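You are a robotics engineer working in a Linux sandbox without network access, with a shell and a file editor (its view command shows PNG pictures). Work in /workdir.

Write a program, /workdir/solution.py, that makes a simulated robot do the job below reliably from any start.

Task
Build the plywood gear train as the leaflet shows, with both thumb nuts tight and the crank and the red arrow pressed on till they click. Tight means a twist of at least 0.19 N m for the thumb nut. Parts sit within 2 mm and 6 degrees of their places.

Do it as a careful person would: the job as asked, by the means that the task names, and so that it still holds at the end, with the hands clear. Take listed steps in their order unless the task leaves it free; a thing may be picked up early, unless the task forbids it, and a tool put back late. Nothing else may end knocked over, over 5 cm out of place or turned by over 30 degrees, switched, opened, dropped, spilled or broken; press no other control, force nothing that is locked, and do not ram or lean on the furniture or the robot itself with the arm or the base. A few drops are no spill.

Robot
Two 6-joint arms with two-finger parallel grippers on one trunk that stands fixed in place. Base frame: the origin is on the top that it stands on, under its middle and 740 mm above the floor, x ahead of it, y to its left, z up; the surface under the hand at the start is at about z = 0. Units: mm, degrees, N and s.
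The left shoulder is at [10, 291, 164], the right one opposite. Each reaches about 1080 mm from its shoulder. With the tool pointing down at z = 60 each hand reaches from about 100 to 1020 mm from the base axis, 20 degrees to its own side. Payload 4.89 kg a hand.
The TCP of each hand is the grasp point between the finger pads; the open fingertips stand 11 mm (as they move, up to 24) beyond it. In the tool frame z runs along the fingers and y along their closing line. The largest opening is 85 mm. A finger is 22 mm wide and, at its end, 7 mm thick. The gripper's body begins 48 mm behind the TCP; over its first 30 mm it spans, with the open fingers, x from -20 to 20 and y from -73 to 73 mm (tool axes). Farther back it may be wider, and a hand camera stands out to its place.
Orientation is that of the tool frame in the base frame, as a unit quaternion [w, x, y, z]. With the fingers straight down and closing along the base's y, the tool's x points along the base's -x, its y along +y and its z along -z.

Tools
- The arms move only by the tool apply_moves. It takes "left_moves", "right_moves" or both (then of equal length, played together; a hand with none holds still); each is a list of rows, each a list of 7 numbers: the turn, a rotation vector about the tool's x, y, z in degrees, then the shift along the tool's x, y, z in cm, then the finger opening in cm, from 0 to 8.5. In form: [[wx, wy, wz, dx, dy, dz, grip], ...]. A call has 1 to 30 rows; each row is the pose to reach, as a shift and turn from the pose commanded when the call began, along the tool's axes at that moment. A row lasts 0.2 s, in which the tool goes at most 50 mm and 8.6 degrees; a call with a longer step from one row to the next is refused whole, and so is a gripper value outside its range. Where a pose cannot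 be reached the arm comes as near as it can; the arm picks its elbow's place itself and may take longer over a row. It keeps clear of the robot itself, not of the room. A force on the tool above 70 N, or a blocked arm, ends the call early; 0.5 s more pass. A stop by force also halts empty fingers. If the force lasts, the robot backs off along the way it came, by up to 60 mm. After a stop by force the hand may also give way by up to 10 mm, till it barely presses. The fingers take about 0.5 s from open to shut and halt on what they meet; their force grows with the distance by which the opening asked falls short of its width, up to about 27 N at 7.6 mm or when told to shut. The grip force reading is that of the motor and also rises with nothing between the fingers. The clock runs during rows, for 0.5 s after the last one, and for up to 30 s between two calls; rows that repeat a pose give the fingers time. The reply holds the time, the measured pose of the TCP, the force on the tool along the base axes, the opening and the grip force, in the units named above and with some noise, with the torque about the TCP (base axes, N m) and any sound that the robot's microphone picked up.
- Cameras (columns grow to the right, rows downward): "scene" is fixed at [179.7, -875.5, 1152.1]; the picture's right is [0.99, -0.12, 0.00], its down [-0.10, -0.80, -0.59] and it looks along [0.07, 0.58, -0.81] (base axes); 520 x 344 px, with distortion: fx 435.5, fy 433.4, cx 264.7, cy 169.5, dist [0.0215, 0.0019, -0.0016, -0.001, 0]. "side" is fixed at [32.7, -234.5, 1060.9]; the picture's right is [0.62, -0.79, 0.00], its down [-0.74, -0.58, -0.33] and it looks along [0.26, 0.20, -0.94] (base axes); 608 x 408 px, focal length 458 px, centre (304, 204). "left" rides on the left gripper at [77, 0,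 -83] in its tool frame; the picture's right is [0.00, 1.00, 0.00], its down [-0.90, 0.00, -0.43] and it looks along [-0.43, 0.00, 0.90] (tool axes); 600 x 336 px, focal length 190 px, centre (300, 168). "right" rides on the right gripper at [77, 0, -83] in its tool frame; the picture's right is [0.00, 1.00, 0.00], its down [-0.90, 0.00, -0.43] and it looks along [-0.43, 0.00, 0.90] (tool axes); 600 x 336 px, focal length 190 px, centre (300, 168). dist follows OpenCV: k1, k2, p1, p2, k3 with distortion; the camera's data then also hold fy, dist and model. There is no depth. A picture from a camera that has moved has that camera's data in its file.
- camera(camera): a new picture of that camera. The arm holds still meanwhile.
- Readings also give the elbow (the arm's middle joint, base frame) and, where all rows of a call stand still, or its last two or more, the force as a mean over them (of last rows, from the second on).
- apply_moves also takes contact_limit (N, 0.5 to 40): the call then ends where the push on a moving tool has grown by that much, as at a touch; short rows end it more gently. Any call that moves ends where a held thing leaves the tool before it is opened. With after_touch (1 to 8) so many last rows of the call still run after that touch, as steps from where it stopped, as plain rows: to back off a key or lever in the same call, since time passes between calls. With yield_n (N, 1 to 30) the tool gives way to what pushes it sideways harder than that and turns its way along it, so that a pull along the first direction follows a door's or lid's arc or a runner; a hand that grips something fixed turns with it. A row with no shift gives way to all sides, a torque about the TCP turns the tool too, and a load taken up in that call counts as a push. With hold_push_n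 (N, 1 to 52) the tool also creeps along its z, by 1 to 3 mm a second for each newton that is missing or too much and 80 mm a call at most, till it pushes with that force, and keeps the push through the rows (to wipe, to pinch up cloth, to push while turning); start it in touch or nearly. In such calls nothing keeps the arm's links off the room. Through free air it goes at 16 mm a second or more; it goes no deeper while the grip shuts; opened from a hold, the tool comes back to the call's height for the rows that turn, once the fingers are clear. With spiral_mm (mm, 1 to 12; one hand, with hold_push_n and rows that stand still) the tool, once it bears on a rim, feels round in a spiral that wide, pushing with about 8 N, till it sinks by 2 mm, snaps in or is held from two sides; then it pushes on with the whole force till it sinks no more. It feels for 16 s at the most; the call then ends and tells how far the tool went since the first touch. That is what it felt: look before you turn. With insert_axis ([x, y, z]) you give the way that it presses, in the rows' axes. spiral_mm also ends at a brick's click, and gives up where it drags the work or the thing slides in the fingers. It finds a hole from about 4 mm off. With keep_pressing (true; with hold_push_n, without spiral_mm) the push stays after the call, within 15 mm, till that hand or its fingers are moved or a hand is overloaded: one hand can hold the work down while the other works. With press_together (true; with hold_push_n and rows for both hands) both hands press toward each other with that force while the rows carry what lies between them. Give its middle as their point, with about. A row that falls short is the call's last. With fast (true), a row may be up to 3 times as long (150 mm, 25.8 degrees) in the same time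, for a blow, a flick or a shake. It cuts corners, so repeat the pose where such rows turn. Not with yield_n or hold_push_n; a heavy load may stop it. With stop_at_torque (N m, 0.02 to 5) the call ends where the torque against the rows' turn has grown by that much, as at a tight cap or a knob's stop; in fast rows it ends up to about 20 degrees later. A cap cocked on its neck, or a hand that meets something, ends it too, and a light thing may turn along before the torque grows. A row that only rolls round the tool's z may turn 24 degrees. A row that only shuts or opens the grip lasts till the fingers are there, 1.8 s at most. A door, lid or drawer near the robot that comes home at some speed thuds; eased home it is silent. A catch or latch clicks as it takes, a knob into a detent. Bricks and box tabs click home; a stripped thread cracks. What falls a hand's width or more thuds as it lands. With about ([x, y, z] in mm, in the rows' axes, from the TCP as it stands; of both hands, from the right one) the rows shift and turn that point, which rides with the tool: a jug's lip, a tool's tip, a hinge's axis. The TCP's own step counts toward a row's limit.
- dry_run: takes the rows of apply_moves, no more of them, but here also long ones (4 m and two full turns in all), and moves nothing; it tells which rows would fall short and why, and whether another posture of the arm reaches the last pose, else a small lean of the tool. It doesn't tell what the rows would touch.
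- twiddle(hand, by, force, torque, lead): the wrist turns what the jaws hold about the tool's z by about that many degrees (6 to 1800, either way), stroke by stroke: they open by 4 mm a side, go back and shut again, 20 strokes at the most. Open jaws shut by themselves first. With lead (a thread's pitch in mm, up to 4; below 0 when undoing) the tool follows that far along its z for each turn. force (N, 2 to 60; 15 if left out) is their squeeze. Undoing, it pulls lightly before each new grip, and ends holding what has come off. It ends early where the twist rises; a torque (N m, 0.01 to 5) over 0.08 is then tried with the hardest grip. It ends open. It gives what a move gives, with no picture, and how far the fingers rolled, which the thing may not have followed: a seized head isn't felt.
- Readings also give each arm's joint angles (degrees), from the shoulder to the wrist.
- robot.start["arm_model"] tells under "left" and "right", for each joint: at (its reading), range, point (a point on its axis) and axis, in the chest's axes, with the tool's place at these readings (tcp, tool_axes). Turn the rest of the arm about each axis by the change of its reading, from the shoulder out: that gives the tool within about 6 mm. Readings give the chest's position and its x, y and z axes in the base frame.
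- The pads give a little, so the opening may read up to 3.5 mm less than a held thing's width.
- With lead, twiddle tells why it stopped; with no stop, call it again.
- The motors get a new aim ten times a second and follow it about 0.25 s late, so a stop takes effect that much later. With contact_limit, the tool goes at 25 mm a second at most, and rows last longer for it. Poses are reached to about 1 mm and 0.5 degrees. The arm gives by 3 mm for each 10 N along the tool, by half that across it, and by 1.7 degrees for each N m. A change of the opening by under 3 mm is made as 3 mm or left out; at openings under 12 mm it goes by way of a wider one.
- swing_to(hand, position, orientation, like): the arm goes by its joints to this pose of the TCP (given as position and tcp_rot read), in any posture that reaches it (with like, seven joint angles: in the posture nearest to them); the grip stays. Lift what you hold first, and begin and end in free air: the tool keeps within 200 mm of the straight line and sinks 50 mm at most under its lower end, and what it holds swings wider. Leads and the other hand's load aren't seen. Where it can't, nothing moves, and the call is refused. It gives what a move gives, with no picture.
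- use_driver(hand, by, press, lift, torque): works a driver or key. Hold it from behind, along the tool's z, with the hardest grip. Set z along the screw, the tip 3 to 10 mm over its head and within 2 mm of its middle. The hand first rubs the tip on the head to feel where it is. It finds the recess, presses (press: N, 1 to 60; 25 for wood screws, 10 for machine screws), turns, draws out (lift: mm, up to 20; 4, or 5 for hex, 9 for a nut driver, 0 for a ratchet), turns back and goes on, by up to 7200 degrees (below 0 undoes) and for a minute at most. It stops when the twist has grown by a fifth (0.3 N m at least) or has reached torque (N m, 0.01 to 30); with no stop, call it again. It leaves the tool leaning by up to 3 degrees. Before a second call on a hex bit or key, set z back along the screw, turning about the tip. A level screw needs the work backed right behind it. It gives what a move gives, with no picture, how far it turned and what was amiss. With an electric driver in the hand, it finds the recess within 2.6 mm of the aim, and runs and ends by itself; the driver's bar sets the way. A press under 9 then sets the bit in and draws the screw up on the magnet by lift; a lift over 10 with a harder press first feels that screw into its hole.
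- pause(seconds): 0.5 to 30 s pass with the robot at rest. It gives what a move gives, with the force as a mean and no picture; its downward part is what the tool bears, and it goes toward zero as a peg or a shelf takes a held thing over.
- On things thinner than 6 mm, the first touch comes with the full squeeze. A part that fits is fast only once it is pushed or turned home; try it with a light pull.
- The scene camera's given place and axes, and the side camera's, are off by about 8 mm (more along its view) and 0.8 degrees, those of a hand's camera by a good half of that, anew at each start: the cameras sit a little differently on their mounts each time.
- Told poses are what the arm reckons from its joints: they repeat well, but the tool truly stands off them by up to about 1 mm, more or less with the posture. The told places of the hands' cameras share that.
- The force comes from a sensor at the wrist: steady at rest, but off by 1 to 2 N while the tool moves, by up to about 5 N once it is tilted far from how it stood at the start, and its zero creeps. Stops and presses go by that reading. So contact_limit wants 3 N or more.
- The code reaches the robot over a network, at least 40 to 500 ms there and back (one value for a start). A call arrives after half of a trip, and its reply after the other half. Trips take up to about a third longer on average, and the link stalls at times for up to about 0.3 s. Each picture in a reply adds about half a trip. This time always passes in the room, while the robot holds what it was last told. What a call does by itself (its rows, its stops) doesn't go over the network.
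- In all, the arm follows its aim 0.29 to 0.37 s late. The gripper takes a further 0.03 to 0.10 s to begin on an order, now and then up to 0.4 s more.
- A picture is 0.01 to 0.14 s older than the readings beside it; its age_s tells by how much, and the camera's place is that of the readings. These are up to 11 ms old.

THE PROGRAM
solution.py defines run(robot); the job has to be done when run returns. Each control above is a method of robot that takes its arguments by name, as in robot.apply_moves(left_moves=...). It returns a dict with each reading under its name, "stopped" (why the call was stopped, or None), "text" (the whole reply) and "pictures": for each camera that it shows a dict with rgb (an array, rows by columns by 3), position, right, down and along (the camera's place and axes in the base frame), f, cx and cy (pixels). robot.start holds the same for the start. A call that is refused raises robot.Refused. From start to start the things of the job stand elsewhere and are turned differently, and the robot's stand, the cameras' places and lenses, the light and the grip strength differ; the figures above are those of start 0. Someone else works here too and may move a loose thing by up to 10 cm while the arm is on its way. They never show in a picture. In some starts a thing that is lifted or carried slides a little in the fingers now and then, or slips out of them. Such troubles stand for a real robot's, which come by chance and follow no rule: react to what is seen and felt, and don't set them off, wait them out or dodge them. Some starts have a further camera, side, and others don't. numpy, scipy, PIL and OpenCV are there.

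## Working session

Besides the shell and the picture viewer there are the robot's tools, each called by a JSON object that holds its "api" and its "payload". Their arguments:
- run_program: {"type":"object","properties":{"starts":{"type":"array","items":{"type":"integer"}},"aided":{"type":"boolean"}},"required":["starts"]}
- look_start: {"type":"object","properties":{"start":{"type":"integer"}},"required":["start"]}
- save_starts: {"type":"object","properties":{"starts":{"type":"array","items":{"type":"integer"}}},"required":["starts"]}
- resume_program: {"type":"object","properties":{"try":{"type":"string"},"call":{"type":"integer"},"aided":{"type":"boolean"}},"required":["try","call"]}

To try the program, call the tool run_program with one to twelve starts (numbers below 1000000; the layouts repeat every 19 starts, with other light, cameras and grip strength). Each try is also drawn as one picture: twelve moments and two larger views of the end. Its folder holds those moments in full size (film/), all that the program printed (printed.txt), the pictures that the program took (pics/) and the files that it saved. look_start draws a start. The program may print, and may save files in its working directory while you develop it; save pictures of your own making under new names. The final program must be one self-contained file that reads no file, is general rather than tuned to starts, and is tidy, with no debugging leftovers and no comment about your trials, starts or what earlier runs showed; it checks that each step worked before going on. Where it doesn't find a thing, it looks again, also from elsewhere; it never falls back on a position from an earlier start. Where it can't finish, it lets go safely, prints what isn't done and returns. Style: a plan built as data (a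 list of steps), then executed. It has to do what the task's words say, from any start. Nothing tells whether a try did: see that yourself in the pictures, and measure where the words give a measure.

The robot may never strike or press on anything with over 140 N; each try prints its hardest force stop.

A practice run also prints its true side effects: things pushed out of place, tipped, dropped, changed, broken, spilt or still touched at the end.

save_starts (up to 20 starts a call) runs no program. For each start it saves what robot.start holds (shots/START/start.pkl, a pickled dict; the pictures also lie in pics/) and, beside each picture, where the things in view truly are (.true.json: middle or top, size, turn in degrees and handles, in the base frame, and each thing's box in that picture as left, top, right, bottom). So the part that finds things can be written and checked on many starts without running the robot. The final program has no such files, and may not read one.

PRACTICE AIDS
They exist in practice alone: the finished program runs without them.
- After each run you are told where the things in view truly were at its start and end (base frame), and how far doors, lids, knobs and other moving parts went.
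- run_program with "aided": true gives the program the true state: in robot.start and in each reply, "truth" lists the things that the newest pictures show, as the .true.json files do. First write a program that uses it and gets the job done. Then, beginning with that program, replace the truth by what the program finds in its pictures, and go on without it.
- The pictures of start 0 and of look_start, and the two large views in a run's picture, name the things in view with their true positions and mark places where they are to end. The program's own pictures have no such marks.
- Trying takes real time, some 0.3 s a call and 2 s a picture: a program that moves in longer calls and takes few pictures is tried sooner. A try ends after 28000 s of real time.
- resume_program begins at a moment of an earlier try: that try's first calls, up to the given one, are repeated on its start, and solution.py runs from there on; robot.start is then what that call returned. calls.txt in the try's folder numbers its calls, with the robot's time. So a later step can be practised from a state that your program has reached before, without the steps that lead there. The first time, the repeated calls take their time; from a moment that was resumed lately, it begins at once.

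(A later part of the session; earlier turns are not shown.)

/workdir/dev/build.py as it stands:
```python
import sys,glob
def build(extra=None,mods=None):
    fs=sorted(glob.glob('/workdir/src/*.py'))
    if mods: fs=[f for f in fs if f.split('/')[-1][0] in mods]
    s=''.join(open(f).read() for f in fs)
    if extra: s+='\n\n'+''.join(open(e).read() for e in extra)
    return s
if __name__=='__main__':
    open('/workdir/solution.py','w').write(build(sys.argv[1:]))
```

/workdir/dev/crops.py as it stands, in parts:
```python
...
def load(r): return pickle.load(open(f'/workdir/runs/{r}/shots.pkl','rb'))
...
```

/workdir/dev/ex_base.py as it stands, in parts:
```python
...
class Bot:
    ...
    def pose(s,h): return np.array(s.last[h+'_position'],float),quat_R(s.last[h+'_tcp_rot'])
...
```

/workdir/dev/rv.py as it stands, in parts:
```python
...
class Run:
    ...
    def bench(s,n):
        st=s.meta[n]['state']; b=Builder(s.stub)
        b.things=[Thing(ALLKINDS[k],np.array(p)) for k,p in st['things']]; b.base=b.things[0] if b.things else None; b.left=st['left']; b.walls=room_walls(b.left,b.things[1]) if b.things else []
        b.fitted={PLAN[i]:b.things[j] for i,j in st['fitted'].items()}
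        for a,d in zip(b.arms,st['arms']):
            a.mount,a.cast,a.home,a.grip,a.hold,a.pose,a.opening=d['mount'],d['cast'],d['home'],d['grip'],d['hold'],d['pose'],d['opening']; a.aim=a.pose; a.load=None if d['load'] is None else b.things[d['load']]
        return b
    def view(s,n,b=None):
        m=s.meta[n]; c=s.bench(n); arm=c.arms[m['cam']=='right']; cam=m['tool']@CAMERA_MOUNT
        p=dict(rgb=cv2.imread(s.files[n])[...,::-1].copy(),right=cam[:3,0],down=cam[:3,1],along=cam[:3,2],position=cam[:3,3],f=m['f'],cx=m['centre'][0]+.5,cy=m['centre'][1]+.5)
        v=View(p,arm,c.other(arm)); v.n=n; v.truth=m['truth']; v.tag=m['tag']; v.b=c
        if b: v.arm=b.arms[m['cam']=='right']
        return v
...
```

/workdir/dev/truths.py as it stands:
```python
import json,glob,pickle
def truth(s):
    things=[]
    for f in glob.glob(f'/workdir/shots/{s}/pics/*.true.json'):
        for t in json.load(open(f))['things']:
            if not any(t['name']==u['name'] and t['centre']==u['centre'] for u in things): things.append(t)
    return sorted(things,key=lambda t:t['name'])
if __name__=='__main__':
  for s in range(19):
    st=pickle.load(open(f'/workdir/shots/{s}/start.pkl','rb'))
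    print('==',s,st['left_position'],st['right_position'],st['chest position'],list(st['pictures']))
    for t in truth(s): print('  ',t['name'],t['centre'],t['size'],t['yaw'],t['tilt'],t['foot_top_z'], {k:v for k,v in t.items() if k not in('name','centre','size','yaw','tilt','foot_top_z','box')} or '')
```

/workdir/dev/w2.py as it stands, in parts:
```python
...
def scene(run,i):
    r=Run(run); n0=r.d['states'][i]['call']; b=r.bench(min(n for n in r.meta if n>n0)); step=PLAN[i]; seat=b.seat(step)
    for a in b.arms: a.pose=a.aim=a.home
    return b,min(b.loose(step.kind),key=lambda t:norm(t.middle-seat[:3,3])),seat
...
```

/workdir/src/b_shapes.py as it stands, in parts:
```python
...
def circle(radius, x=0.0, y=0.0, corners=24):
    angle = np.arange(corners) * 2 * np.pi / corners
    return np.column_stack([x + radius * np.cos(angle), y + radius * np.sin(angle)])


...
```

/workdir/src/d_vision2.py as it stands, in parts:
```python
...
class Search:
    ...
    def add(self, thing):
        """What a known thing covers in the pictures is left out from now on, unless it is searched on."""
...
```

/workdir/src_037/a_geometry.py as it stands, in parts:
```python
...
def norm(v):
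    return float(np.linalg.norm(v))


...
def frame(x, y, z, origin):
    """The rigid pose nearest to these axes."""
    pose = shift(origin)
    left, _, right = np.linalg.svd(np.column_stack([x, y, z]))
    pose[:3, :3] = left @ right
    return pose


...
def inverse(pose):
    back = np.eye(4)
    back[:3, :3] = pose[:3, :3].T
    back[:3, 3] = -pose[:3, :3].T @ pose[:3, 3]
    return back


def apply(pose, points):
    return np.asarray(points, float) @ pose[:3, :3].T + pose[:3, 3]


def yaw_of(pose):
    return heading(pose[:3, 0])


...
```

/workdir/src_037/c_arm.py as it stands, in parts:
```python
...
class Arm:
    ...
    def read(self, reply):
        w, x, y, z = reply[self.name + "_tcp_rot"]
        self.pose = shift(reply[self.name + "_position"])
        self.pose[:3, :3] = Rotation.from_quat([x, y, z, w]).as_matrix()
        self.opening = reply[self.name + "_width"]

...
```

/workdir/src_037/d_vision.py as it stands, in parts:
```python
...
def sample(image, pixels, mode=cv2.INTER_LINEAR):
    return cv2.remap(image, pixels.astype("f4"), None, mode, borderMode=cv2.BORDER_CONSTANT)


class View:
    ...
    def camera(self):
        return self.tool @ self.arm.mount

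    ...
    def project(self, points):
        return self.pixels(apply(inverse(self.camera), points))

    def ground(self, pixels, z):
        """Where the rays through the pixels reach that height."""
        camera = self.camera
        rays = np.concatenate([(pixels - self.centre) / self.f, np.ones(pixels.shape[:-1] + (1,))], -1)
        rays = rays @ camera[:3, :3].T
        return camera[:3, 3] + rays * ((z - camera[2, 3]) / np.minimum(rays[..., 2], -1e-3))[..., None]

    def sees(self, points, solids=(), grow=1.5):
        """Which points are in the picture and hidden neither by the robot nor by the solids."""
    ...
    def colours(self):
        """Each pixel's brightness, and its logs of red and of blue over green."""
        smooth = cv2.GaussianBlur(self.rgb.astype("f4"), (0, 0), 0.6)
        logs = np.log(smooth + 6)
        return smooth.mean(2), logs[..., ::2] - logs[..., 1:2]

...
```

```bash
cd /workdir; sed -n 200,400p src/b_shapes.py; cat src/d_vision.py
```

```text
    shape.wheel("yellow", SMALL_WHEEL, 9)
    shape.spots["yellow"] = shape.spots["yellow"][shape.spots["yellow"][:, 5] > 0]
    shape.rim(circle(3.1, corners=10), 0, -Z)
    shape.rim(circle(3.1, corners=10), 15)
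    return shape


def pointer_shape(colour, outline):
    """A hub with a square hole and a flat arm that points along -y."""
    shape = Shape()
    shape.drum(colour, 11, 12, oblong(4, 4))
    shape.edges = shape.edges[(shape.edges[:, 2] > 0) | (shape.edges[:, 1] > outline[0][1] + 0.5)]
    for z, face in ((0, -Z), (6, Z)):
        shape.rim(np.array(outline, float), z, face, walled=True, closed=False)
        shape.paint_patch(colour, (-3, 3, 2), (-27, -12, 5), z, face)
    return shape


def arrow_shape():
    shape = pointer_shape("red", [(-4, -10.2), (-4, -20), (-8, -20), (0, -33.2), (8, -20), (4, -20), (4, -10.2)])
    shape.solids += [box(-4, 4, -29, -10, 0, 6), box(-7, 7, -23, -20, 0, 6), box(-1, 1, -33, -29, 0, 6)]
    return shape


def crank_shape():
    shape = pointer_shape("brown", [(-6, -9.2), (-6, -24.6), (-7, -28), (-5, -33), (0, -35),
                                    (5, -33), (7, -28), (6, -24.6), (6, -9.2)])
    shape.wall(6, 6, 21, y=-28)
    shape.rim(circle(6, y=-28, corners=14), 21, walled=True)
    shape.paint_ring("brown", 0, 6, 22, y=-28)
    shape.paint_wall("brown", 6, 6, 22, y=-28)
    shape.solids += [box(-6, 6, -34, -10, 0, 6), cylinder(6, 6, 21.5, y=-28)]
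    return shape


def bridge_shape():
    shape = Shape(3.5)
    bosses = (POSTS[0], AXLES[0], AXLES[3], POSTS[1])
    side = [POSTS[0] * X + 14 * toward(a) for a in np.linspace(180, 308, 9)]
    for x in bosses[1:3]:
        side += [x * X + 14 * toward(a) for a in np.linspace(232, 308, 6)]
    side += [POSTS[1] * X + 14 * toward(a) for a in np.linspace(232, 360, 9)[:-1]]
    outline = np.vstack([side, -np.array(side)])[:, :2]
    for z, face in ((0, -Z), (6, Z)):
        shape.rim(outline, z, face)
        shape.paint_patch("wood", (-120, 120, 17), (-9, 9, 2), z, face)
        for x in AXLES + POSTS:
            shape.rim(circle(7.3 if x in bosses[1:3] else 3.2, x, corners=10), z, face)
    shape.solids += [box(-126, 126, -11, 11, 0, 6)] + [cylinder(14, 0, 6, x) for x in bosses]
    return shape


def base_shape():
    shape = Shape(4.0)
    shape.rim(oblong(133, 45, 8), PLATE_TOP)
    shape.solids.append(box(-133, 133, -45, 45, 0, PLATE_TOP))
    shape.paint_patch("brown", (-126, 126, 12), (-24, 38, 4), PLATE_TOP)
    shape.paint_patch("white", (-78, -46, 5), (-36, -34, 2), PLATE_TOP)
    shape.spacing = 2.5
    shape.rim(np.array([(-85.3, -35), (-71.3, -41.5), (-71.3, -37.5), (-43.8, -37.5),
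                        (-43.8, -32.5), (-71.3, -32.5), (-71.3, -28.5)]), PLATE_TOP)
    for x in AXLES:
        shape.rim(circle(6.95, x, corners=16), WASHER_TOP)
    shape.spacing = 4.0
    for x, top in zip(AXLES + POSTS, AXLE_TOPS + (POST_TOP, POST_TOP)):
        shape.wall(2.9, WASHER_TOP + 2, top - 2, x)
        shape.solids.append(cylinder(3, PLATE_TOP, top, x))
    return shape


def board_shape(hx, hy, cradle=False):
    shape = Shape(8.0)
    shape.rim(oblong(hx, hy, 6), BOARD_TOP)
    shape.paint_patch("grey", (8 - hx, hx - 8, 8), (8 - hy, hy - 8, 6), BOARD_TOP)
    shape.solids.append(box(-hx, hx, -hy, hy, 0, BOARD_TOP))
    if cradle:
        shape.solids += [box(x - 4, x + 4, 45, 79, BOARD_TOP, CRADLE_TOP + 4) for x in (-39, 39)]
    return shape


def leaflet_shape():
    """The sheet leans back along y from its lower edge, on a stand."""
    shape = Shape(10.0)
    lean = shift(0, 0, 5) @ turn([60.2, 0, 0])
    corners = apply(lean, [(-210, 0, 0), (210, 0, 0), (210, 297, 0), (-210, 297, 0)])
    for a, b in zip(corners, np.roll(corners, -1, 0)):
        shape.line(a, b, lean[:3, 2], lean[:3, 2])
    spots = [(x, y, 0) for x in np.linspace(-200, 200, 12) for y in (8, 30, 100)]
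    shape.paint("paper", apply(lean, spots), Z, 400 * 50)
    around = [(x, -10, 0) for x in np.linspace(-200, 200, 12)]
    around += [(x, y, 0) for x in (-250, -235, -220, 220, 235, 250) for y in (5, 15)]
    shape.paint("mat", np.array(around), Z, 400 * 50)
    shape.solids += [box(-210, 210, 0, 297, -4, 0).moved(lean), box(-150, 150, 70, 193, 0, 130)]
    return shape


@dataclass(eq=False)
class Handle:
    """A place to take a thing by: the fingers close on the z axis of its frame."""
    width: float
    zone: tuple                             # the heights at which the pads may bear
    closings: range = range(0, 360, 15)     # the headings along which they may close
    frame: np.ndarray = field(default_factory=lambda: np.eye(4))


def faces(z0, z1, radius, x=0.0, y=0.0):
    """A handle across two flat faces."""
    return Handle(z1 - z0, (-radius, radius), range(90, 360, 180), shift(x, y, (z0 + z1) / 2) @ turn(90 * X))


def ring_handles(radius, height):
    return Handle(2 * radius, (0, height)), faces(0, height, radius - 1)


SMALL_RIM = Handle(33.7, (0, 6), range(18, 360, 36))
BIG_RIM = (Handle(58.2, (0, 6), range(0, 360, 20)), *(faces(0, 6, 4, *23 * toward(a)[:2]) for a in range(0, 360, 45)))


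class Patch:
    """The spots of one colour on a shape, which a search goes by."""

    def __init__(self, colour, spots):
        self.colour, self.points = colour, spots[:, :3]
        self.height = np.average(spots[:, 2], weights=spots[:, 6] * (0.3 + spots[:, 5]).clip(0))
        self.size = 0.55 * math.sqrt(spots[:, 6] @ (0.15 + 0.85 * spots[:, 5]).clip(0))


@dataclass(eq=False)
class Kind:
    """A kind of thing: its shape, its symmetry and where the fingers take it."""
    name: str
    shape: Shape
    period: float = 360.0       # it looks the same after this turn about z; 0 if it is round
    reversible: bool = False    # it is the same upside down
    handles: tuple = ()         # it is fitted by the first; the others serve to get it out of an awkward place
    yaws: tuple = ()            # of a thing that only ever stands upright, from and to
    colours: int = 1            # how many of its colours a search needs, to find it however it lies

    def __post_init__(self):
        self.hull = self.shape.hull()
        self.balls = np.pad(self.hull, ((0, 0), (0, 1)))
        self.height = self.hull[:, 2].max()
        self.middle = (self.hull.min(0) + self.hull.max(0)) / 2
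        self.radius = np.linalg.norm(self.hull - self.middle, axis=1).max()
        spots = self.shape.spots
        self.patches = [Patch(colour, spots[colour]) for colour in PAINTS if colour in spots][:self.colours]
        flips = [np.eye(4), about(self.height / 2 * Z, 180 * X)][:1 + self.reversible]
        spins = np.arange(0, 360, self.period or 15)
        self.twins = np.array([turn(spin * Z) @ flip for flip in flips for spin in spins])


@dataclass(eq=False)
class Thing:
    """A thing on the table."""
    kind: Kind
    pose: np.ndarray
    unclear: bool = False       # the pictures leave in doubt which way up it lies

    @property
    def middle(self):
        return apply(self.pose, self.kind.middle)

    def solids(self):
        return [solid.moved(self.pose) for solid in self.kind.shape.solids]


BASE = Kind("base", base_shape(), yaws=(0, 360))
LEAFLET = Kind("leaflet", leaflet_shape(), yaws=(-115, -65))
GEAR_BOARD = Kind("gear board", board_shape(125, 90), 180, yaws=(0, 180))
BRIDGE_BOARD = Kind("bridge board", board_shape(135, 90, cradle=True), 180, yaws=(0, 180))
SHORT_SPACER = Kind("short spacer", ring_shape("green", 10, 9), 0, True, ring_handles(10, 9))
TALL_SPACER = Kind("tall spacer", ring_shape("white", 10, 18), 0, True, ring_handles(10, 18))
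SLEEVE = Kind("pillar sleeve", ring_shape("black", 9, 36), 0, True, ring_handles(9, 36))
NUT = Kind("thumb nut", nut_shape(), 0, False, (Handle(25.4, (3, 11.5)), faces(0, 12, 6.5)))
PINION = Kind("drive pinion", shaft_gear_shape("yellow", SMALL_WHEEL, 58), 180, False,
              (Handle(14, (8, 56)), SMALL_RIM, Handle(8, (59, 68), range(0, 360, 90))))
OUTPUT_GEAR = Kind("output gear", shaft_gear_shape("blue", BIG_WHEEL, 40), 180, False,
                   (Handle(14, (8, 38)), *BIG_RIM, Handle(8, (41, 50), range(0, 360, 90))))
DOUBLE_GEAR = Kind("double gear", double_gear_shape(), 180, False,
                   (Handle(33.7, (9, 15), SMALL_RIM.closings), *BIG_RIM, faces(0, 15, 11)), colours=2)
BRIDGE = Kind("bridge plate", bridge_shape(), 180, True,
              tuple(Handle(22.2, (0, 6), range(90, 360, 180), shift(x, 0, 0)) for x in (0, -20, 20, -38, 38, -88, 88)))
CRANK = Kind("crank", crank_shape(), 360, False,
             (*ring_handles(11, 12), Handle(12, (7, 21), frame=shift(0, -28, 0)), faces(0, 22, 5, y=-28)))
ARROW = Kind("arrow", arrow_shape(), 360, False, (*ring_handles(11, 12), faces(0, 6, 6, y=-23)))
SQUARE = Kind("square", square_shape())
TOOTH = {PINION: 36, OUTPUT_GEAR: 20}       # the turn from tooth to tooth of the gears that end in a square
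LOOKALIKES = {NUT: [about(NUT.middle, 180 * X)],    # turns after which a kind looks nearly the same
              DOUBLE_GEAR: [turn(spin * Z) for spin in range(20, 180, 20)]}
GEARS = (PINION, DOUBLE_GEAR, OUTPUT_GEAR)
RATIO = 18 / 10


# ----------------------------------------------------------------------------
# Seeing: shapes are laid over the hand cameras' pictures and moved till they fit.
# ----------------------------------------------------------------------------

GAMMA = 2.0                             # edges lie truest in linear light
FLAT = (30, 30, 0.02, 0.02, 0.02, 20)   # how far a fit may move a pose: x, y, z and the three turns
LYING = (30, 30, 1, 20, 20, 20)
FREE = (30, 30, 10, 20, 20, 20)
FROM_AFAR = (8, 5, 3, 2, 1.5, 1, 1)     # within how many pixels edges are sought, round by round, for a large thing


def ramp(value, low, high):
    return np.clip((value - low) / (high - low), 0, 1)


def sample(image, pixels, mode=cv2.INTER_LINEAR):
    return cv2.remap(image, pixels.astype("f4"), None, mode, borderMode=cv2.BORDER_CONSTANT)


class View:
    """A picture from a hand's camera, with the parts of the robot that may be in it."""

    def __init__(self, picture, arm, other):
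        told = frame(picture["right"], picture["down"], picture["along"], picture["position"])
        self.arm = arm
        self.tool = told @ inverse(CAMERA_MOUNT)
        self.tool[:3, 3] = arm.pose[:3, 3]
        self.fingers = [solid.moved(self.tool) for solid in finger_solids(arm.opening)]
        self.links = np.vstack([arm.balls()[0, :24], other.balls()[0]])
        self.rgb = np.asarray(picture["rgb"])
        self.size = np.array(self.rgb.shape[1::-1])
        self.f, self.centre = picture["f"], np.array([picture["cx"], picture["cy"]]) - 0.5

    @property
    def camera(self):
        return self.tool @ self.arm.mount

    def pixels(self, local):
        """Where points, given in the camera's frame, fall in the picture."""
        return local[..., :2] / np.maximum(local[..., 2:], 1e-3) * self.f + self.centre

    def project(self, points):
        return self.pixels(apply(inverse(self.camera), points))

    def ground(self, pixels, z):
        """Where the rays through the pixels reach that height."""
        camera = self.camera
        rays = np.concatenate([(pixels - self.centre) / self.f, np.ones(pixels.shape[:-1] + (1,))], -1)
        rays = rays @ camera[:3, :3].T
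        return camera[:3, 3] + rays * ((z - camera[2, 3]) / np.minimum(rays[..., 2], -1e-3))[..., None]

    def sees(self, points, solids=(), grow=1.5):
        """Which points are in the picture and hidden neither by the robot nor by the solids."""
        eye, pixels = self.camera[:3, 3], self.project(points)
        seen = ((pixels > 1) & (pixels < self.size - 2)).all(1)
        rays, toward_links = points - eye, self.links[:, :3] - eye
        along = np.clip(unit(rays) @ toward_links.T, 0, np.linalg.norm(rays, axis=1)[:, None])
        closest = (toward_links ** 2).sum(1) - 2 * along * (unit(rays) @ toward_links.T) + along ** 2
        seen &= (closest > self.links[:, 3] ** 2).all(1)
        for solid in self.fingers:
            seen &= ~solid.hides(eye, points, 1.5)
        for solid in solids:
            seen &= ~solid.hides(eye, points, grow)
        return seen

    @functools.lru_cache(maxsize=4)
    def colours(self):
        """Each pixel's brightness, and its logs of red and of blue over green."""
        smooth = cv2.GaussianBlur(self.rgb.astype("f4"), (0, 0), 0.6)
        logs = np.log(smooth + 6)
        return smooth.mean(2), logs[..., ::2] - logs[..., 1:2]

    @functools.lru_cache(maxsize=10)
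    def gradients(self):
        """The slopes of each colour along the rows and the columns, and the slope of a faint edge."""
        linear = cv2.GaussianBlur((self.rgb.astype("f4") + 8) ** GAMMA, (0, 0), 0.6)
        level = cv2.blur(linear, (9, 9)) ** (1 / GAMMA)
        faint = (2.3 + 0.09 * level.mean(2, keepdims=True)) * GAMMA * level ** (GAMMA - 1)
        return [image.round().astype("i2") for image in (cv2.Scharr(linear, -1, 1, 0) / 32,
                                                         cv2.Scharr(linear, -1, 0, 1) / 32, faint)]

    def paint(self, colour):
        """How well each pixel agrees with the colour, from 0 to 1."""
        light, chroma = self.colours()
        pale, deep, spread = map(np.float32, PAINTS[colour])
        off = chroma - np.float32(self.arm.cast) - pale
        off -= np.clip(off @ (deep - pale) / norm(deep - pale) ** 2, 0, 1)[..., None] * (deep - pale)
        agreement = 1 / (1 + ((off ** 2).sum(2) / spread ** 2) ** 2)
        if colour in ("white", "grey", "wood", "brass", "yellow"):
            agreement = np.maximum(agreement, ramp(light, 215, 238) * (0.9 if colour in ("white", "wood") else 0.6))
        if colour in ("white", "black"):
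            window = 1 + 2 * round(32 * self.f / max(self.camera[2, 3], 130))
            contrast = light / (cv2.medianBlur(light.astype("u1"), window) + 1.0)
            among_colours = ramp(cv2.blur(agreement, (window, window)), 0.6, 0.4)
            dark = np.maximum(ramp(contrast, 0.9, 0.65), among_colours * ramp(contrast, 1.6, 1.25))
            agreement *= ramp(contrast, 0.95, 1.2) if colour == "white" else dark
        return agreement.astype("f4")

    @functools.lru_cache(maxsize=6)
    def edge_maps(self):
        """For eight directions, stacked: how clear an edge of that direction is near each pixel."""
        *slopes, faint = self.gradients()
        gx, gy = (slope / faint.astype("f4") for slope in slopes)
        xx, xy, yy = (gx * gx).sum(2), (gx * gy).sum(2), (gy * gy).sum(2)
        maps = []
        for c, s, _ in (np.float32(toward(22.5 * k)) for k in range(8)):
            across = np.maximum(xx * s * s - 2 * xy * c * s + yy * c * c, 0)
            clarity = across / (across + 1) * (across / (xx + yy + 1e-6)) ** 3
            maps.append(np.maximum(clarity, 1.2 * cv2.GaussianBlur(clarity, (0, 0), 2)).astype("f2"))
        return np.array(maps)

    def open_pixels(self, solids):
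        """Where in the picture the table is hidden neither by the robot nor by the solids."""
        pixels = np.dstack(np.meshgrid(*(np.arange(1.5, size, 4) for size in self.size)))
        seen = self.sees(self.ground(pixels, 0).reshape(-1, 3), solids).reshape(pixels.shape[:2])
        return cv2.resize(seen.astype("f4"), tuple(self.size))

    def nearest_edges(self, pixels, normals, width):
        """How far along each normal the picture's nearest matching edge lies, and how clear it is."""
        steps = np.arange(-round(5 * width + 2), round(5 * width + 2) + 1) / 2
        lines = pixels[:, None] + steps[:, None] * normals[:, None]
        *slopes, faint = self.gradients()
        faint = sample(faint, pixels[:, None]) + 1e-3
        gx, gy = (sample(slope, lines, cv2.INTER_CUBIC) / faint for slope in slopes)
        across = ((gx * normals[:, :1, None] + gy * normals[:, 1:, None]) ** 2).sum(2)
        strength = np.sqrt(across)
        peaks = (strength[:, 1:-1] >= strength[:, :-2]) & (strength[:, 1:-1] >= strength[:, 2:])
        clarity = strength / (strength + 1) * (across / ((gx ** 2 + gy ** 2).sum(2) + 1e-6)) ** 2
        clarity = clarity[:, 1:-1] * peaks
        best, rows = (clarity * np.exp(-0.5 * (steps[1:-1] / width) ** 2)).argmax(1), np.arange(len(pixels))
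        a, b, c = (strength[rows, best + k] for k in range(3))
        finer = 0.25 * (a - c) / np.minimum(a - 2 * b + c, -1e-6) * peaks[rows, best]
        return steps[best + 1] + finer, clarity[rows, best]

    def compare(self, kind, pose, solids, width):
        """The kind's seen edge points, how their places in the picture change as they move, their
        offsets from the picture's edges, and the trust in these."""
        camera = self.camera
        eye = apply(inverse(pose), camera[:3, 3])
        points, along, lengths = (column[0] for column in kind.shape.outline(eye[None]))
        seen = lengths > 0
        for solid in kind.shape.solids:
            seen &= ~solid.hides(eye, points, -0.7)
        points, along = apply(pose, points[seen]), along[seen] @ pose[:3, :3].T
        seen = self.sees(points, solids)
        if not seen.any():
            return np.zeros((0, 3)), np.zeros((0, 3)), np.zeros(0), np.zeros(0)
        points, along = points[seen], along[seen]
        local = apply(inverse(camera), points)
        pixels = self.pixels(local)
        normals = unit(self.project(points + 0.1 * along) - pixels)[:, ::-1] * (1, -1)
        offsets, clarity = self.nearest_edges(pixels, normals, width)
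        pulls = np.column_stack([normals, -(normals * local[:, :2]).sum(1) / local[:, 2]]) * self.f / local[:, 2:]
        return points, pulls @ camera[:3, :3].T, offsets, clarity / (1 + (offsets / (0.6 * width)) ** 2)


def leverage(axes, points, pulls):
    """How shifts along and turns about the axes move the points in the picture."""
    points, pulls = apply(inverse(axes), points), pulls @ axes[:3, :3]
    return np.hstack([pulls, np.radians(np.cross(points, pulls))])


def near(solids, place, reach):
    return [solid for solid in solids if solid.distance(place) < reach]


def fit(kind, start, views, solids=(), spread=FREE, widths=(3, 2, 1.5, 1, 1), axes=None):
    """Moves a pose till the kind's edges lie on the pictures'. Returns it with the share that do."""
    middle = apply(start, kind.middle)
    axes = shift(middle) if axes is None else axes
    solids = near(solids, middle, kind.radius + 90)
    stiffness = np.diag(1 / np.square(spread))
    change, pose = np.zeros(6), start
    for width in widths:
        points, pulls, offsets, trust = map(np.concatenate, zip(*(view.compare(kind, pose, solids, width)
                                                                  for view in views)))
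        if len(trust) < 10:
            return start, 0.0
        rows = leverage(shift(axes[:3, :3] @ change[:3]) @ axes, points, pulls)
        change += np.linalg.solve(rows.T * trust @ rows + stiffness, rows.T @ (trust * offsets) - stiffness @ change)
        pose = axes @ nudge(change) @ inverse(axes) @ start
    return rigid(pose), float(trust.mean())


def calibrate(arms, pose, close, far):
    """Fits the base's pose together with the way that each camera sits on its mount: first to the
    close pictures, then to the far ones too. Returns the pose and how well the poorer camera agrees."""
    stiffness = np.diag(1 / np.square([30, 30, 20] + [4, 4, 6, 0.5, 0.5, 0.3] * 2))
    change, start = np.zeros(15), pose
    stages = [(close, width) for width in (10, 10, 8, 8, 6, 5, 4, 3, 2, 1.5)]
    for views, width in stages + [(close + far, width) for width in (3, 2, 2, 1.5, 1, 1)]:
        normal, right_side, support = stiffness.copy(), -stiffness @ change, {arm: [0] for arm in arms}
        for view in views:
            points, pulls, offsets, trust = view.compare(BASE, pose, (), width)
            rows = np.hstack([leverage(shift(pose[:3, 3]), points, pulls)[:, [0, 1, 5]],
                              *(-leverage(view.camera, points, pulls) * (view.arm is arm) for arm in arms)])
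            normal += rows.T * trust @ rows / width ** 2
            right_side += rows.T @ (trust * offsets) / width ** 2
            support[view.arm].extend(trust)
        change += np.linalg.solve(normal, right_side)
        pose = shift(*change[:2], 0) @ start @ turn(change[2] * Z)
        for arm, six in zip(arms, change[3:].reshape(2, 6)):
            arm.mount = CAMERA_MOUNT @ nudge(six)
    return pose, min(np.mean(trust) for trust in support.values())


def colour_cast(view):
    """How far the camera's colours are off, judged by the mat."""
    table = np.array([(x, y, 0) for x in range(130, 480, 10) for y in range(-450, 550, 10)], float)
    chroma = sample(view.colours()[1], view.project(table[view.sees(table)])[None])[0]
    green = np.array([-0.22, -0.18])
    for spread in (0.25, 0.15, 0.1, 0.1):
        green = np.median(chroma[np.linalg.norm(chroma - green, axis=1) < spread], axis=0)
    return green - (-0.28, -0.125)


def left_edge(views):
    """Where the green mat ends on the left, at the wall."""
    ys = np.arange(450.0, 1000.0, 4)
    edges = []
    for view, x in itertools.product(views, range(150, 500, 50)):
        points = np.column_stack([np.full(len(ys), x), ys, 0 * ys])
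        green, seen = -sample(view.colours()[1], view.project(points)[None])[0, :, 0], view.sees(points)
        step = np.r_[-np.ones(6), np.ones(6)]
        drop = np.convolve(green, step, "same") * (np.convolve(seen, np.abs(step), "same") == len(step))
        if drop.max() > 0.6:
            edges.append(ys[drop.argmax()])
    return float(np.median(edges)) if len(edges) > 2 else None
```

```bash
cd /workdir; ls runs/039_start280/pics | awk -F_ '$1>=508 && $1<=520' | grep png; python - <<'E'
import cv2,numpy as np
d='/workdir/runs/039_start280/'
import glob
fs=[f for f in sorted(glob.glob(d+'pics/51*_right.png'))]
print(fs)
ims=[cv2.imread(f) for f in fs[-4:]]
a=np.vstack([np.hstack(ims[:2]),np.hstack(ims[2:4])]) if len(ims)==4 else np.vstack(ims)
b=cv2.imread(d+'film/11_1823s.png'); print(b.shape)
b=cv2.resize(b,(a.shape[1],int(b.shape[0]*a.shape[1]/b.shape[1])))
cv2.imwrite('/workdir/v/a.png',np.vstack([a,b]))
E
```

```text
508_right.png
512_left.png
515_left.png
518_left.png
[]Traceback (most recent call last):
  File "<stdin>", line 7, in <module>
    return _nx.concatenate(arrs, 0, dtype=dtype, casting=casting)
           ~~~~~~~~~~~~~~~^^^^^^^^^^^^^^^^^^^^^^^^^^^^^^^^^^^^^^^
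ValueError: need at least one array to concatenate
```

View /workdir/v/a.png

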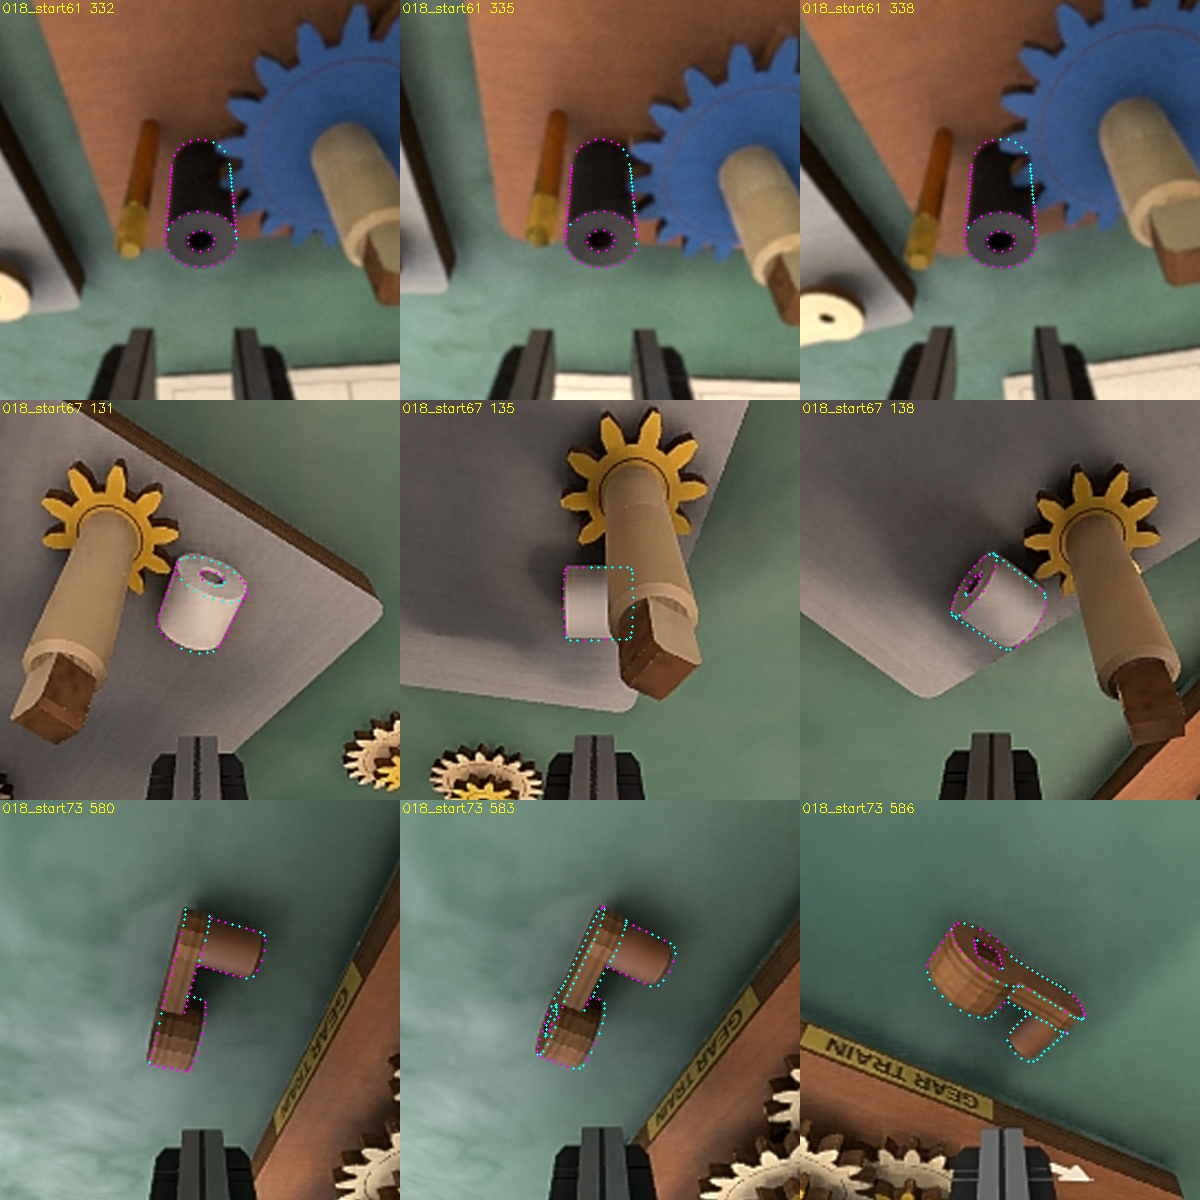

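```bash
cd /workdir; python - <<'E'
import cv2,numpy as np
d='/workdir/runs/039_start280/'
ims=[cv2.imread(d+'pics/'+f) for f in ('512_left.png','515_left.png','518_left.png')]
b=cv2.imread(d+'film/11_1823s.png'); print(b.shape)
b=cv2.resize(b,(600,336))
cv2.imwrite('/workdir/v/a.png',np.vstack([np.hstack(ims[:2]),np.hstack([ims[2],b])]))
E
sed -n 505,522p runs/039_start280/calls.txt | cut -c1-200
```

```text
(400, 640, 3)
505 1019.4 s camera
506 1026.2 s apply_moves
507 1027.7 s apply_moves
508 1028.8 s pause
509 1028.9 s camera
510 1038.5 s apply_moves
511 1043.8 s apply_moves
512 1044.9 s pause
513 1045.0 s camera
514 1046.1 s apply_moves
515 1047.2 s pause
516 1047.3 s camera
517 1048.4 s apply_moves
518 1049.5 s pause
519 1049.6 s camera
520 1056.5 s apply_moves
521 1060.4 s apply_moves
522 1061.5 s pause
```

View /workdir/v/a.png

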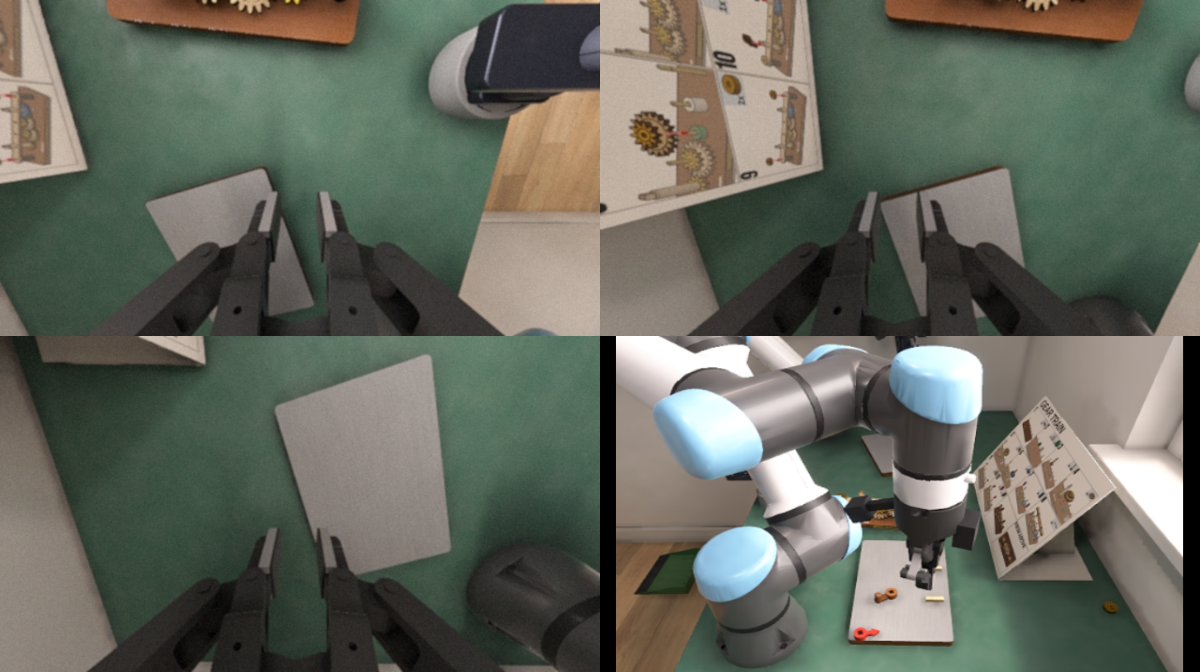

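```bash
cd /workdir; export OMP_NUM_THREADS=1 OPENBLAS_NUM_THREADS=1; cp -r src src_039; cat dev/data.py | head -20; cat > dev/bw.py <<'E'
exec(open('/workdir/dev/rv.py').read())
import sys
seen=set()
for d in sorted(glob.glob('/workdir/runs/03[789]_*')):
    name=os.path.basename(d); n=int(name.split('start')[1])%19
    if n in seen: continue
    seen.add(n)
    r=Run(name); ns=sorted(r.meta)
    last=r.bench(ns[30]); leaf=last.things[1]
    edges=[]
    for k in ns[:22]:
        v=r.view(k); 
        for a,b in zip(v.b.arms,last.arms): a.mount=b.mount; a.cast=b.cast
        xs=np.arange(560.,1000,3)
        for y in range(-650,700,50):
            if abs(y-leaf.pose[1,3])<300: continue
            pts=np.column_stack([xs,np.full(len(xs),y),0*xs])
            green,sn=-sample(v.colours()[1],v.project(pts)[None])[0,:,0],v.sees(pts)
            step=np.r_[-np.ones(6),np.ones(6)]
            drop=np.convolve(green,step,'same')*(np.convolve(sn,np.abs(step),'same')==len(step))
            if drop.max()>0.6: edges.append((y,xs[drop.argmax()]))
    e=np.array(edges)
    print(n,name,'leaflet',leaf.pose[:2,3].round(),round(yaw_of(leaf.pose)),'edge',len(e),np.percentile(e[:,1],[10,50,90]) if len(e) else None, 'slope',np.polyfit(e[:,0],e[:,1],1).round(3) if len(e)>3 else None,'left',last.left)
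E
python dev/bw.py
```

```text
import pickle,glob,sys,os,time
sys.path.insert(0,'/workdir/dev')
from build import build
exec(build())
from truths import truth
KINDS={k.name:k for k in(BASE,SHORT_SPACER,TALL_SPACER,SLEEVE,NUT,PINION,OUTPUT_GEAR,DOUBLE_GEAR,BRIDGE,CRANK,ARROW)}
KINDS.update({'gear train base':BASE,'gear parts board':GEAR_BOARD,'bridge parts board':BRIDGE_BOARD,'gear train leaflet':LEAFLET})
RUNS={int(r.split('start')[1]):r for r in sorted(glob.glob('/workdir/runs/00[78]_start*')) if os.path.exists(r+'/shots.pkl') and os.path.getsize(r+'/shots.pkl')>3e6}
def load(s):
    st=pickle.load(open(f'/workdir/shots/{s%19}/start.pkl','rb')); A={n:Arm(n,st) for n in('left','right')}
    V=[]
    for p in pickle.load(open(RUNS[s]+'/shots.pkl','rb')):
        a=A[p['cam']]; o=A['left' if p['cam']=='right' else 'right']; a.pose=p['tool']; o.pose=p['other']; v=View(p,a,o); v.tag=p['tag']; V.append(v)
    T=truth(s%19)
    for t in pickle.load(open(RUNS[s]+'/parts.pkl','rb')).values():
        if not any(t['name']==u['name'] and norm(np.array(t['centre'])-u['centre'])<4 for u in T): T.append(t)
    return A,V,T
def true_pose(t):
    k=KINDS[t['name']]
    if k is LEAFLET: return flat(*t['centre'][:2],0,t['yaw'])@shift(0,-96.5,0)
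12 037_start240 leaflet [505. -43.] -85 edge 47 [726.8 734.  734. ] slope [2.00000e-02 7.44561e+02] left 594.0
13 037_start241 leaflet [484. 137.] -89 edge 54 [722.9 734.  790.7] slope [7.00000e-03 7.37825e+02] left 734.0
14 037_start242 leaflet [505. -92.] -91 edge 41 [731. 734. 734.] slope [2.70000e-02 7.32297e+02] left 598.0
15 037_start243 leaflet [506. 134.] -94 edge 45 [722. 734. 734.] slope [2.00000e-03 7.29307e+02] left 806.0
16 037_start244 leaflet [515.  95.] -90 edge 56 [729.5 734.  737. ] slope [4.00000e-03 7.37416e+02] left 710.0
0 037_start247 leaflet [480. -75.] -88 edge 45 [693.8 734.  737. ] slope [1.00000e-02 7.23579e+02] left 594.0
2 037_start249 leaflet [467.   3.] -90 edge 50 [668.9 683.  686. ] slope [1.80000e-02 6.83263e+02] left 690.0
4 037_start251 leaflet [492. 204.] -95 edge 48 [731.  734.  755.6] slope [3.9000e-02 7.4516e+02] left 790.0
7 037_start254 leaflet [465. -45.] -90 edge 56 [674. 686. 686.] slope [7.00000e-03 6.80434e+02] left 638.0
8 037_start255 leaflet [477.  -9.] -91 edge 47 [689.  734.  737.6] slope [2.00000e-02 7.35792e+02] left 590.0
9 037_start256 leaflet [511.  17.] -90 edge 55 [731. 734. 737.] slope [5.00000e-03 7.30768e+02] left 694.0
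10 037_start257 leaflet [488.  90.] -85 edge 54 [725.  734.  826.4] slope [5.00000e-03 7.40341e+02] left 702.0
11 038_start258 leaflet [427.  86.] -90 edge 53 [683.  686.  693.2] slope [7.00000e-03 6.87133e+02] left 702.0
17 038_start264 leaflet [499. -10.] -96 edge 52 [734. 734. 737.] slope [4.0000e-03 7.2774e+02] left 650.0
18 038_start265 leaflet [518. -39.] -90 edge 42 [731. 734. 737.] slope [-3.00000e-03  7.37192e+02] left 594.0
1 038_start267 leaflet [507.  50.] -90 edge 51 [716. 734. 734.] slope [-7.0000e-03  7.2567e+02] left 698.0
3 038_start269 leaflet [497.  22.] -89 edge 51 [728. 734. 734.] slope [-4.00000e-03  7.24786e+02] left 694.0
5 039_start271 leaflet [501. 114.] -91 edge 41 [728. 731. 734.] slope [1.30000e-02 7.30673e+02] left 796.0
6 039_start272 leaflet [522. -99.] -90 edge 40 [730.4 734.  734. ] slope [1.70000e-02 7.30857e+02] left 594.0
```

```bash
cd /workdir; python - <<'E'
import cv2,numpy as np,glob
ims=[]
for n in (0,3,7,11,14,17):
    f=glob.glob(f'/workdir/shots/{n}/pics/*scene.png')[0]
    ims.append(cv2.resize(cv2.imread(f),(600,397)))
cv2.imwrite('/workdir/v/a.png',np.vstack([np.hstack(ims[:2]),np.hstack(ims[2:4]),np.hstack(ims[4:])]))
E
```

```text
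(no output)
```

View /workdir/v/a.png

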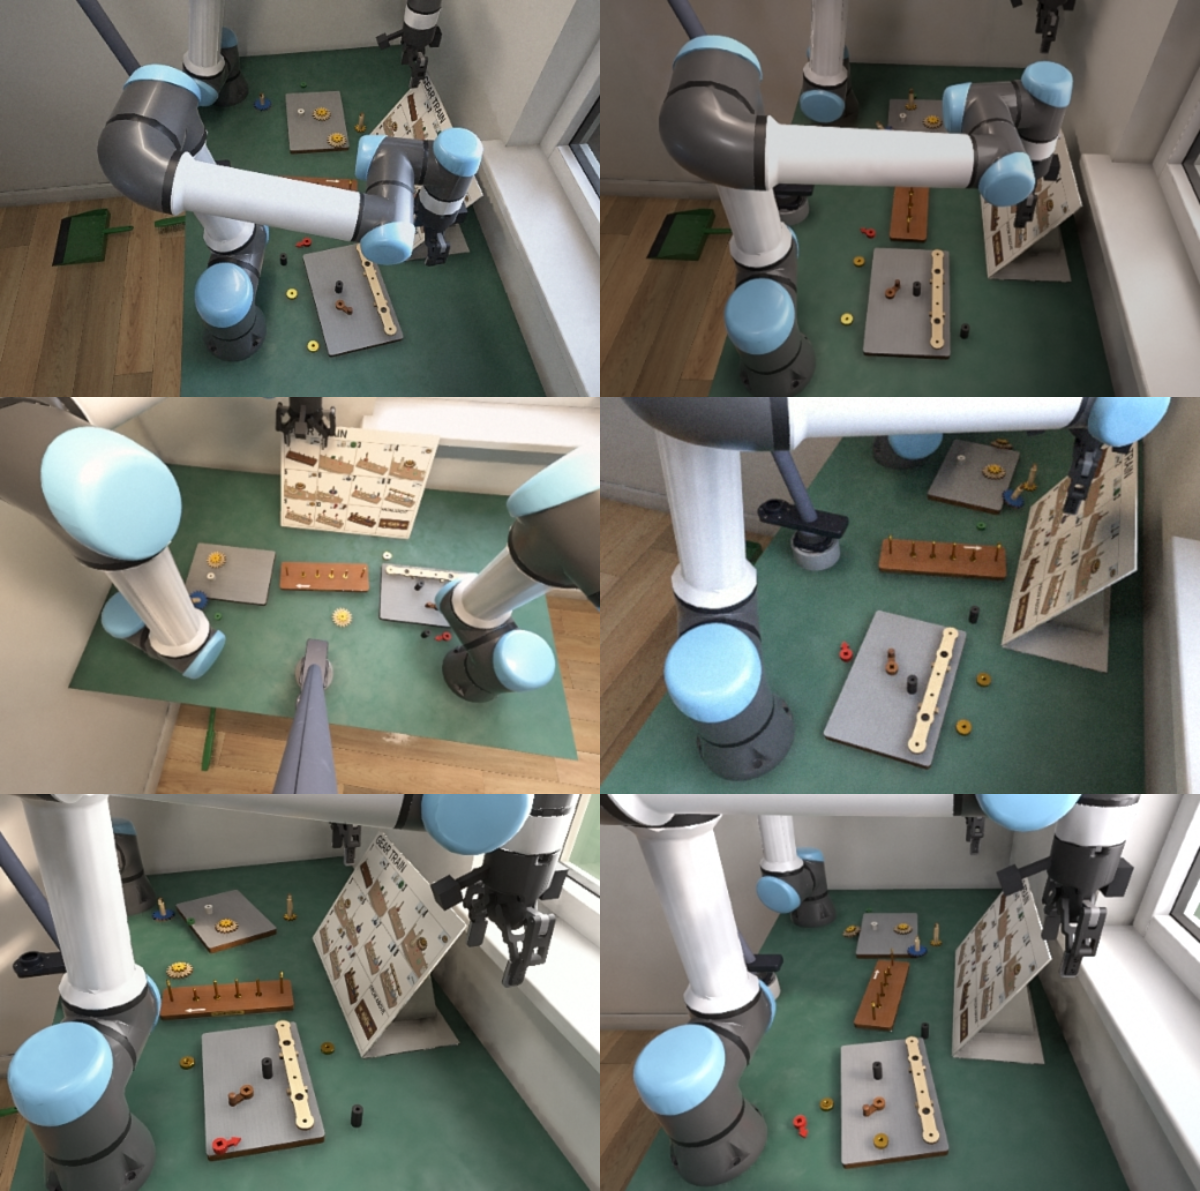

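```bash
cd /workdir; export OMP_NUM_THREADS=1 OPENBLAS_NUM_THREADS=1; cat > dev/bw2.py <<'E'
exec(open('/workdir/dev/rv.py').read())
r=Run('039_start280'); ns=sorted(r.meta)
ims=[]
for k in ns:
    v=r.view(k)
    if v.arm.name!='right': continue
    pts=np.array([(700,y,160.) for y in range(-600,-300,20)])
    c=v.camera[:3,3]
    if v.sees(pts).mean()>0.5 and all(norm(c-d)>70 for d,_ in ims):
        im=v.rgb[...,::-1].copy()
        for (x,z),col in {(734,0):(0,0,255),(694,160):(255,0,0),(694,130):(0,255,0),(734,130):(0,255,255)}.items():
            for q in v.project(np.array([(x,y,z) for y in range(-700,-250,15)],float)): cv2.circle(im,tuple(np.round(q).astype(int).tolist()),1,col,-1)
        cv2.putText(im,f'{k} {c.round()}',(5,15),0,0.5,(0,255,255))
        ims.append((c,im))
    if len(ims)==6: break
ims=[i for _,i in ims]; ims+=[0*ims[0]]*(6-len(ims))
cv2.imwrite('/workdir/v/a.png',np.vstack([np.hstack(ims[:2]),np.hstack(ims[2:4]),np.hstack(ims[4:])]))
E
python dev/bw2.py
```

```text
(no output)
```

View /workdir/v/a.png

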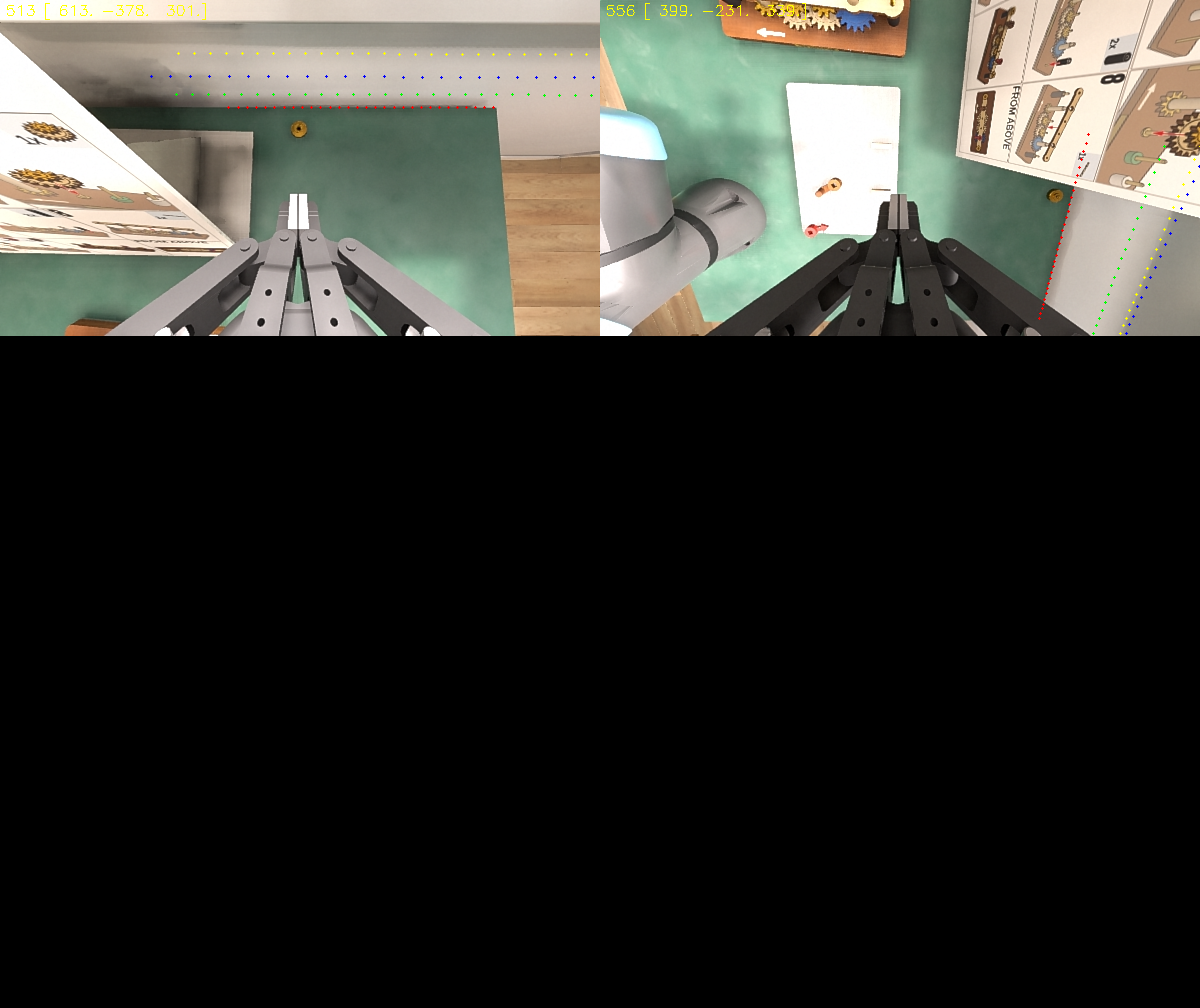

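```bash
cd /workdir; export OMP_NUM_THREADS=1 OPENBLAS_NUM_THREADS=1; cat > dev/bw3.py <<'E'
exec(open('/workdir/dev/rv.py').read())
r=Run('039_start280'); v=r.view(513)
line={z:v.ground(np.array([[400.,22.]]),z)[0][0] for z in (100,130,160,190,220)}
print(line)
ims=[]
for n in (14,17):
    st=pickle.load(open(f'/workdir/shots/{n}/start.pkl','rb')); p=st['pictures']['scene']
    cam=frame(p['right'],p['down'],p['along'],p['position']); print(p['position'],p['f'],p['rgb'].shape)
    k=2.2; im=cv2.resize(p['rgb'][...,::-1].copy(),None,fx=k,fy=k)
    for (z,x),col in zip([(0,734)]+list(line.items()),[(0,0,255),(255,0,0),(0,160,0),(0,200,255),(255,0,255),(0,0,0)]):
        l=apply(inverse(cam),np.array([(x,y,z) for y in range(-600,0,15)],float)); q=(l[:,:2]/l[:,2:]*p['f']+(p['cx'],p['cy']))*k
        for u in q: cv2.circle(im,tuple(np.round(u).astype(int).tolist()),2,col,-1)
    ims.append(cv2.resize(im[:,im.shape[1]//2:],(600,760)))
cv2.imwrite('/workdir/v/a.png',np.hstack(ims))
E
python dev/bw3.py
```

```text
{100: np.float64(792.7934540836561), 130: np.float64(765.9599362514828), 160: np.float64(739.1264184193095), 190: np.float64(712.2929005871362), 220: np.float64(685.4593827549628)}
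[ 259.5 -897.7  663.5] 434.2 (344, 520, 3)
[ 393.2 -800.8  647.7] 347.3 (344, 520, 3)
```

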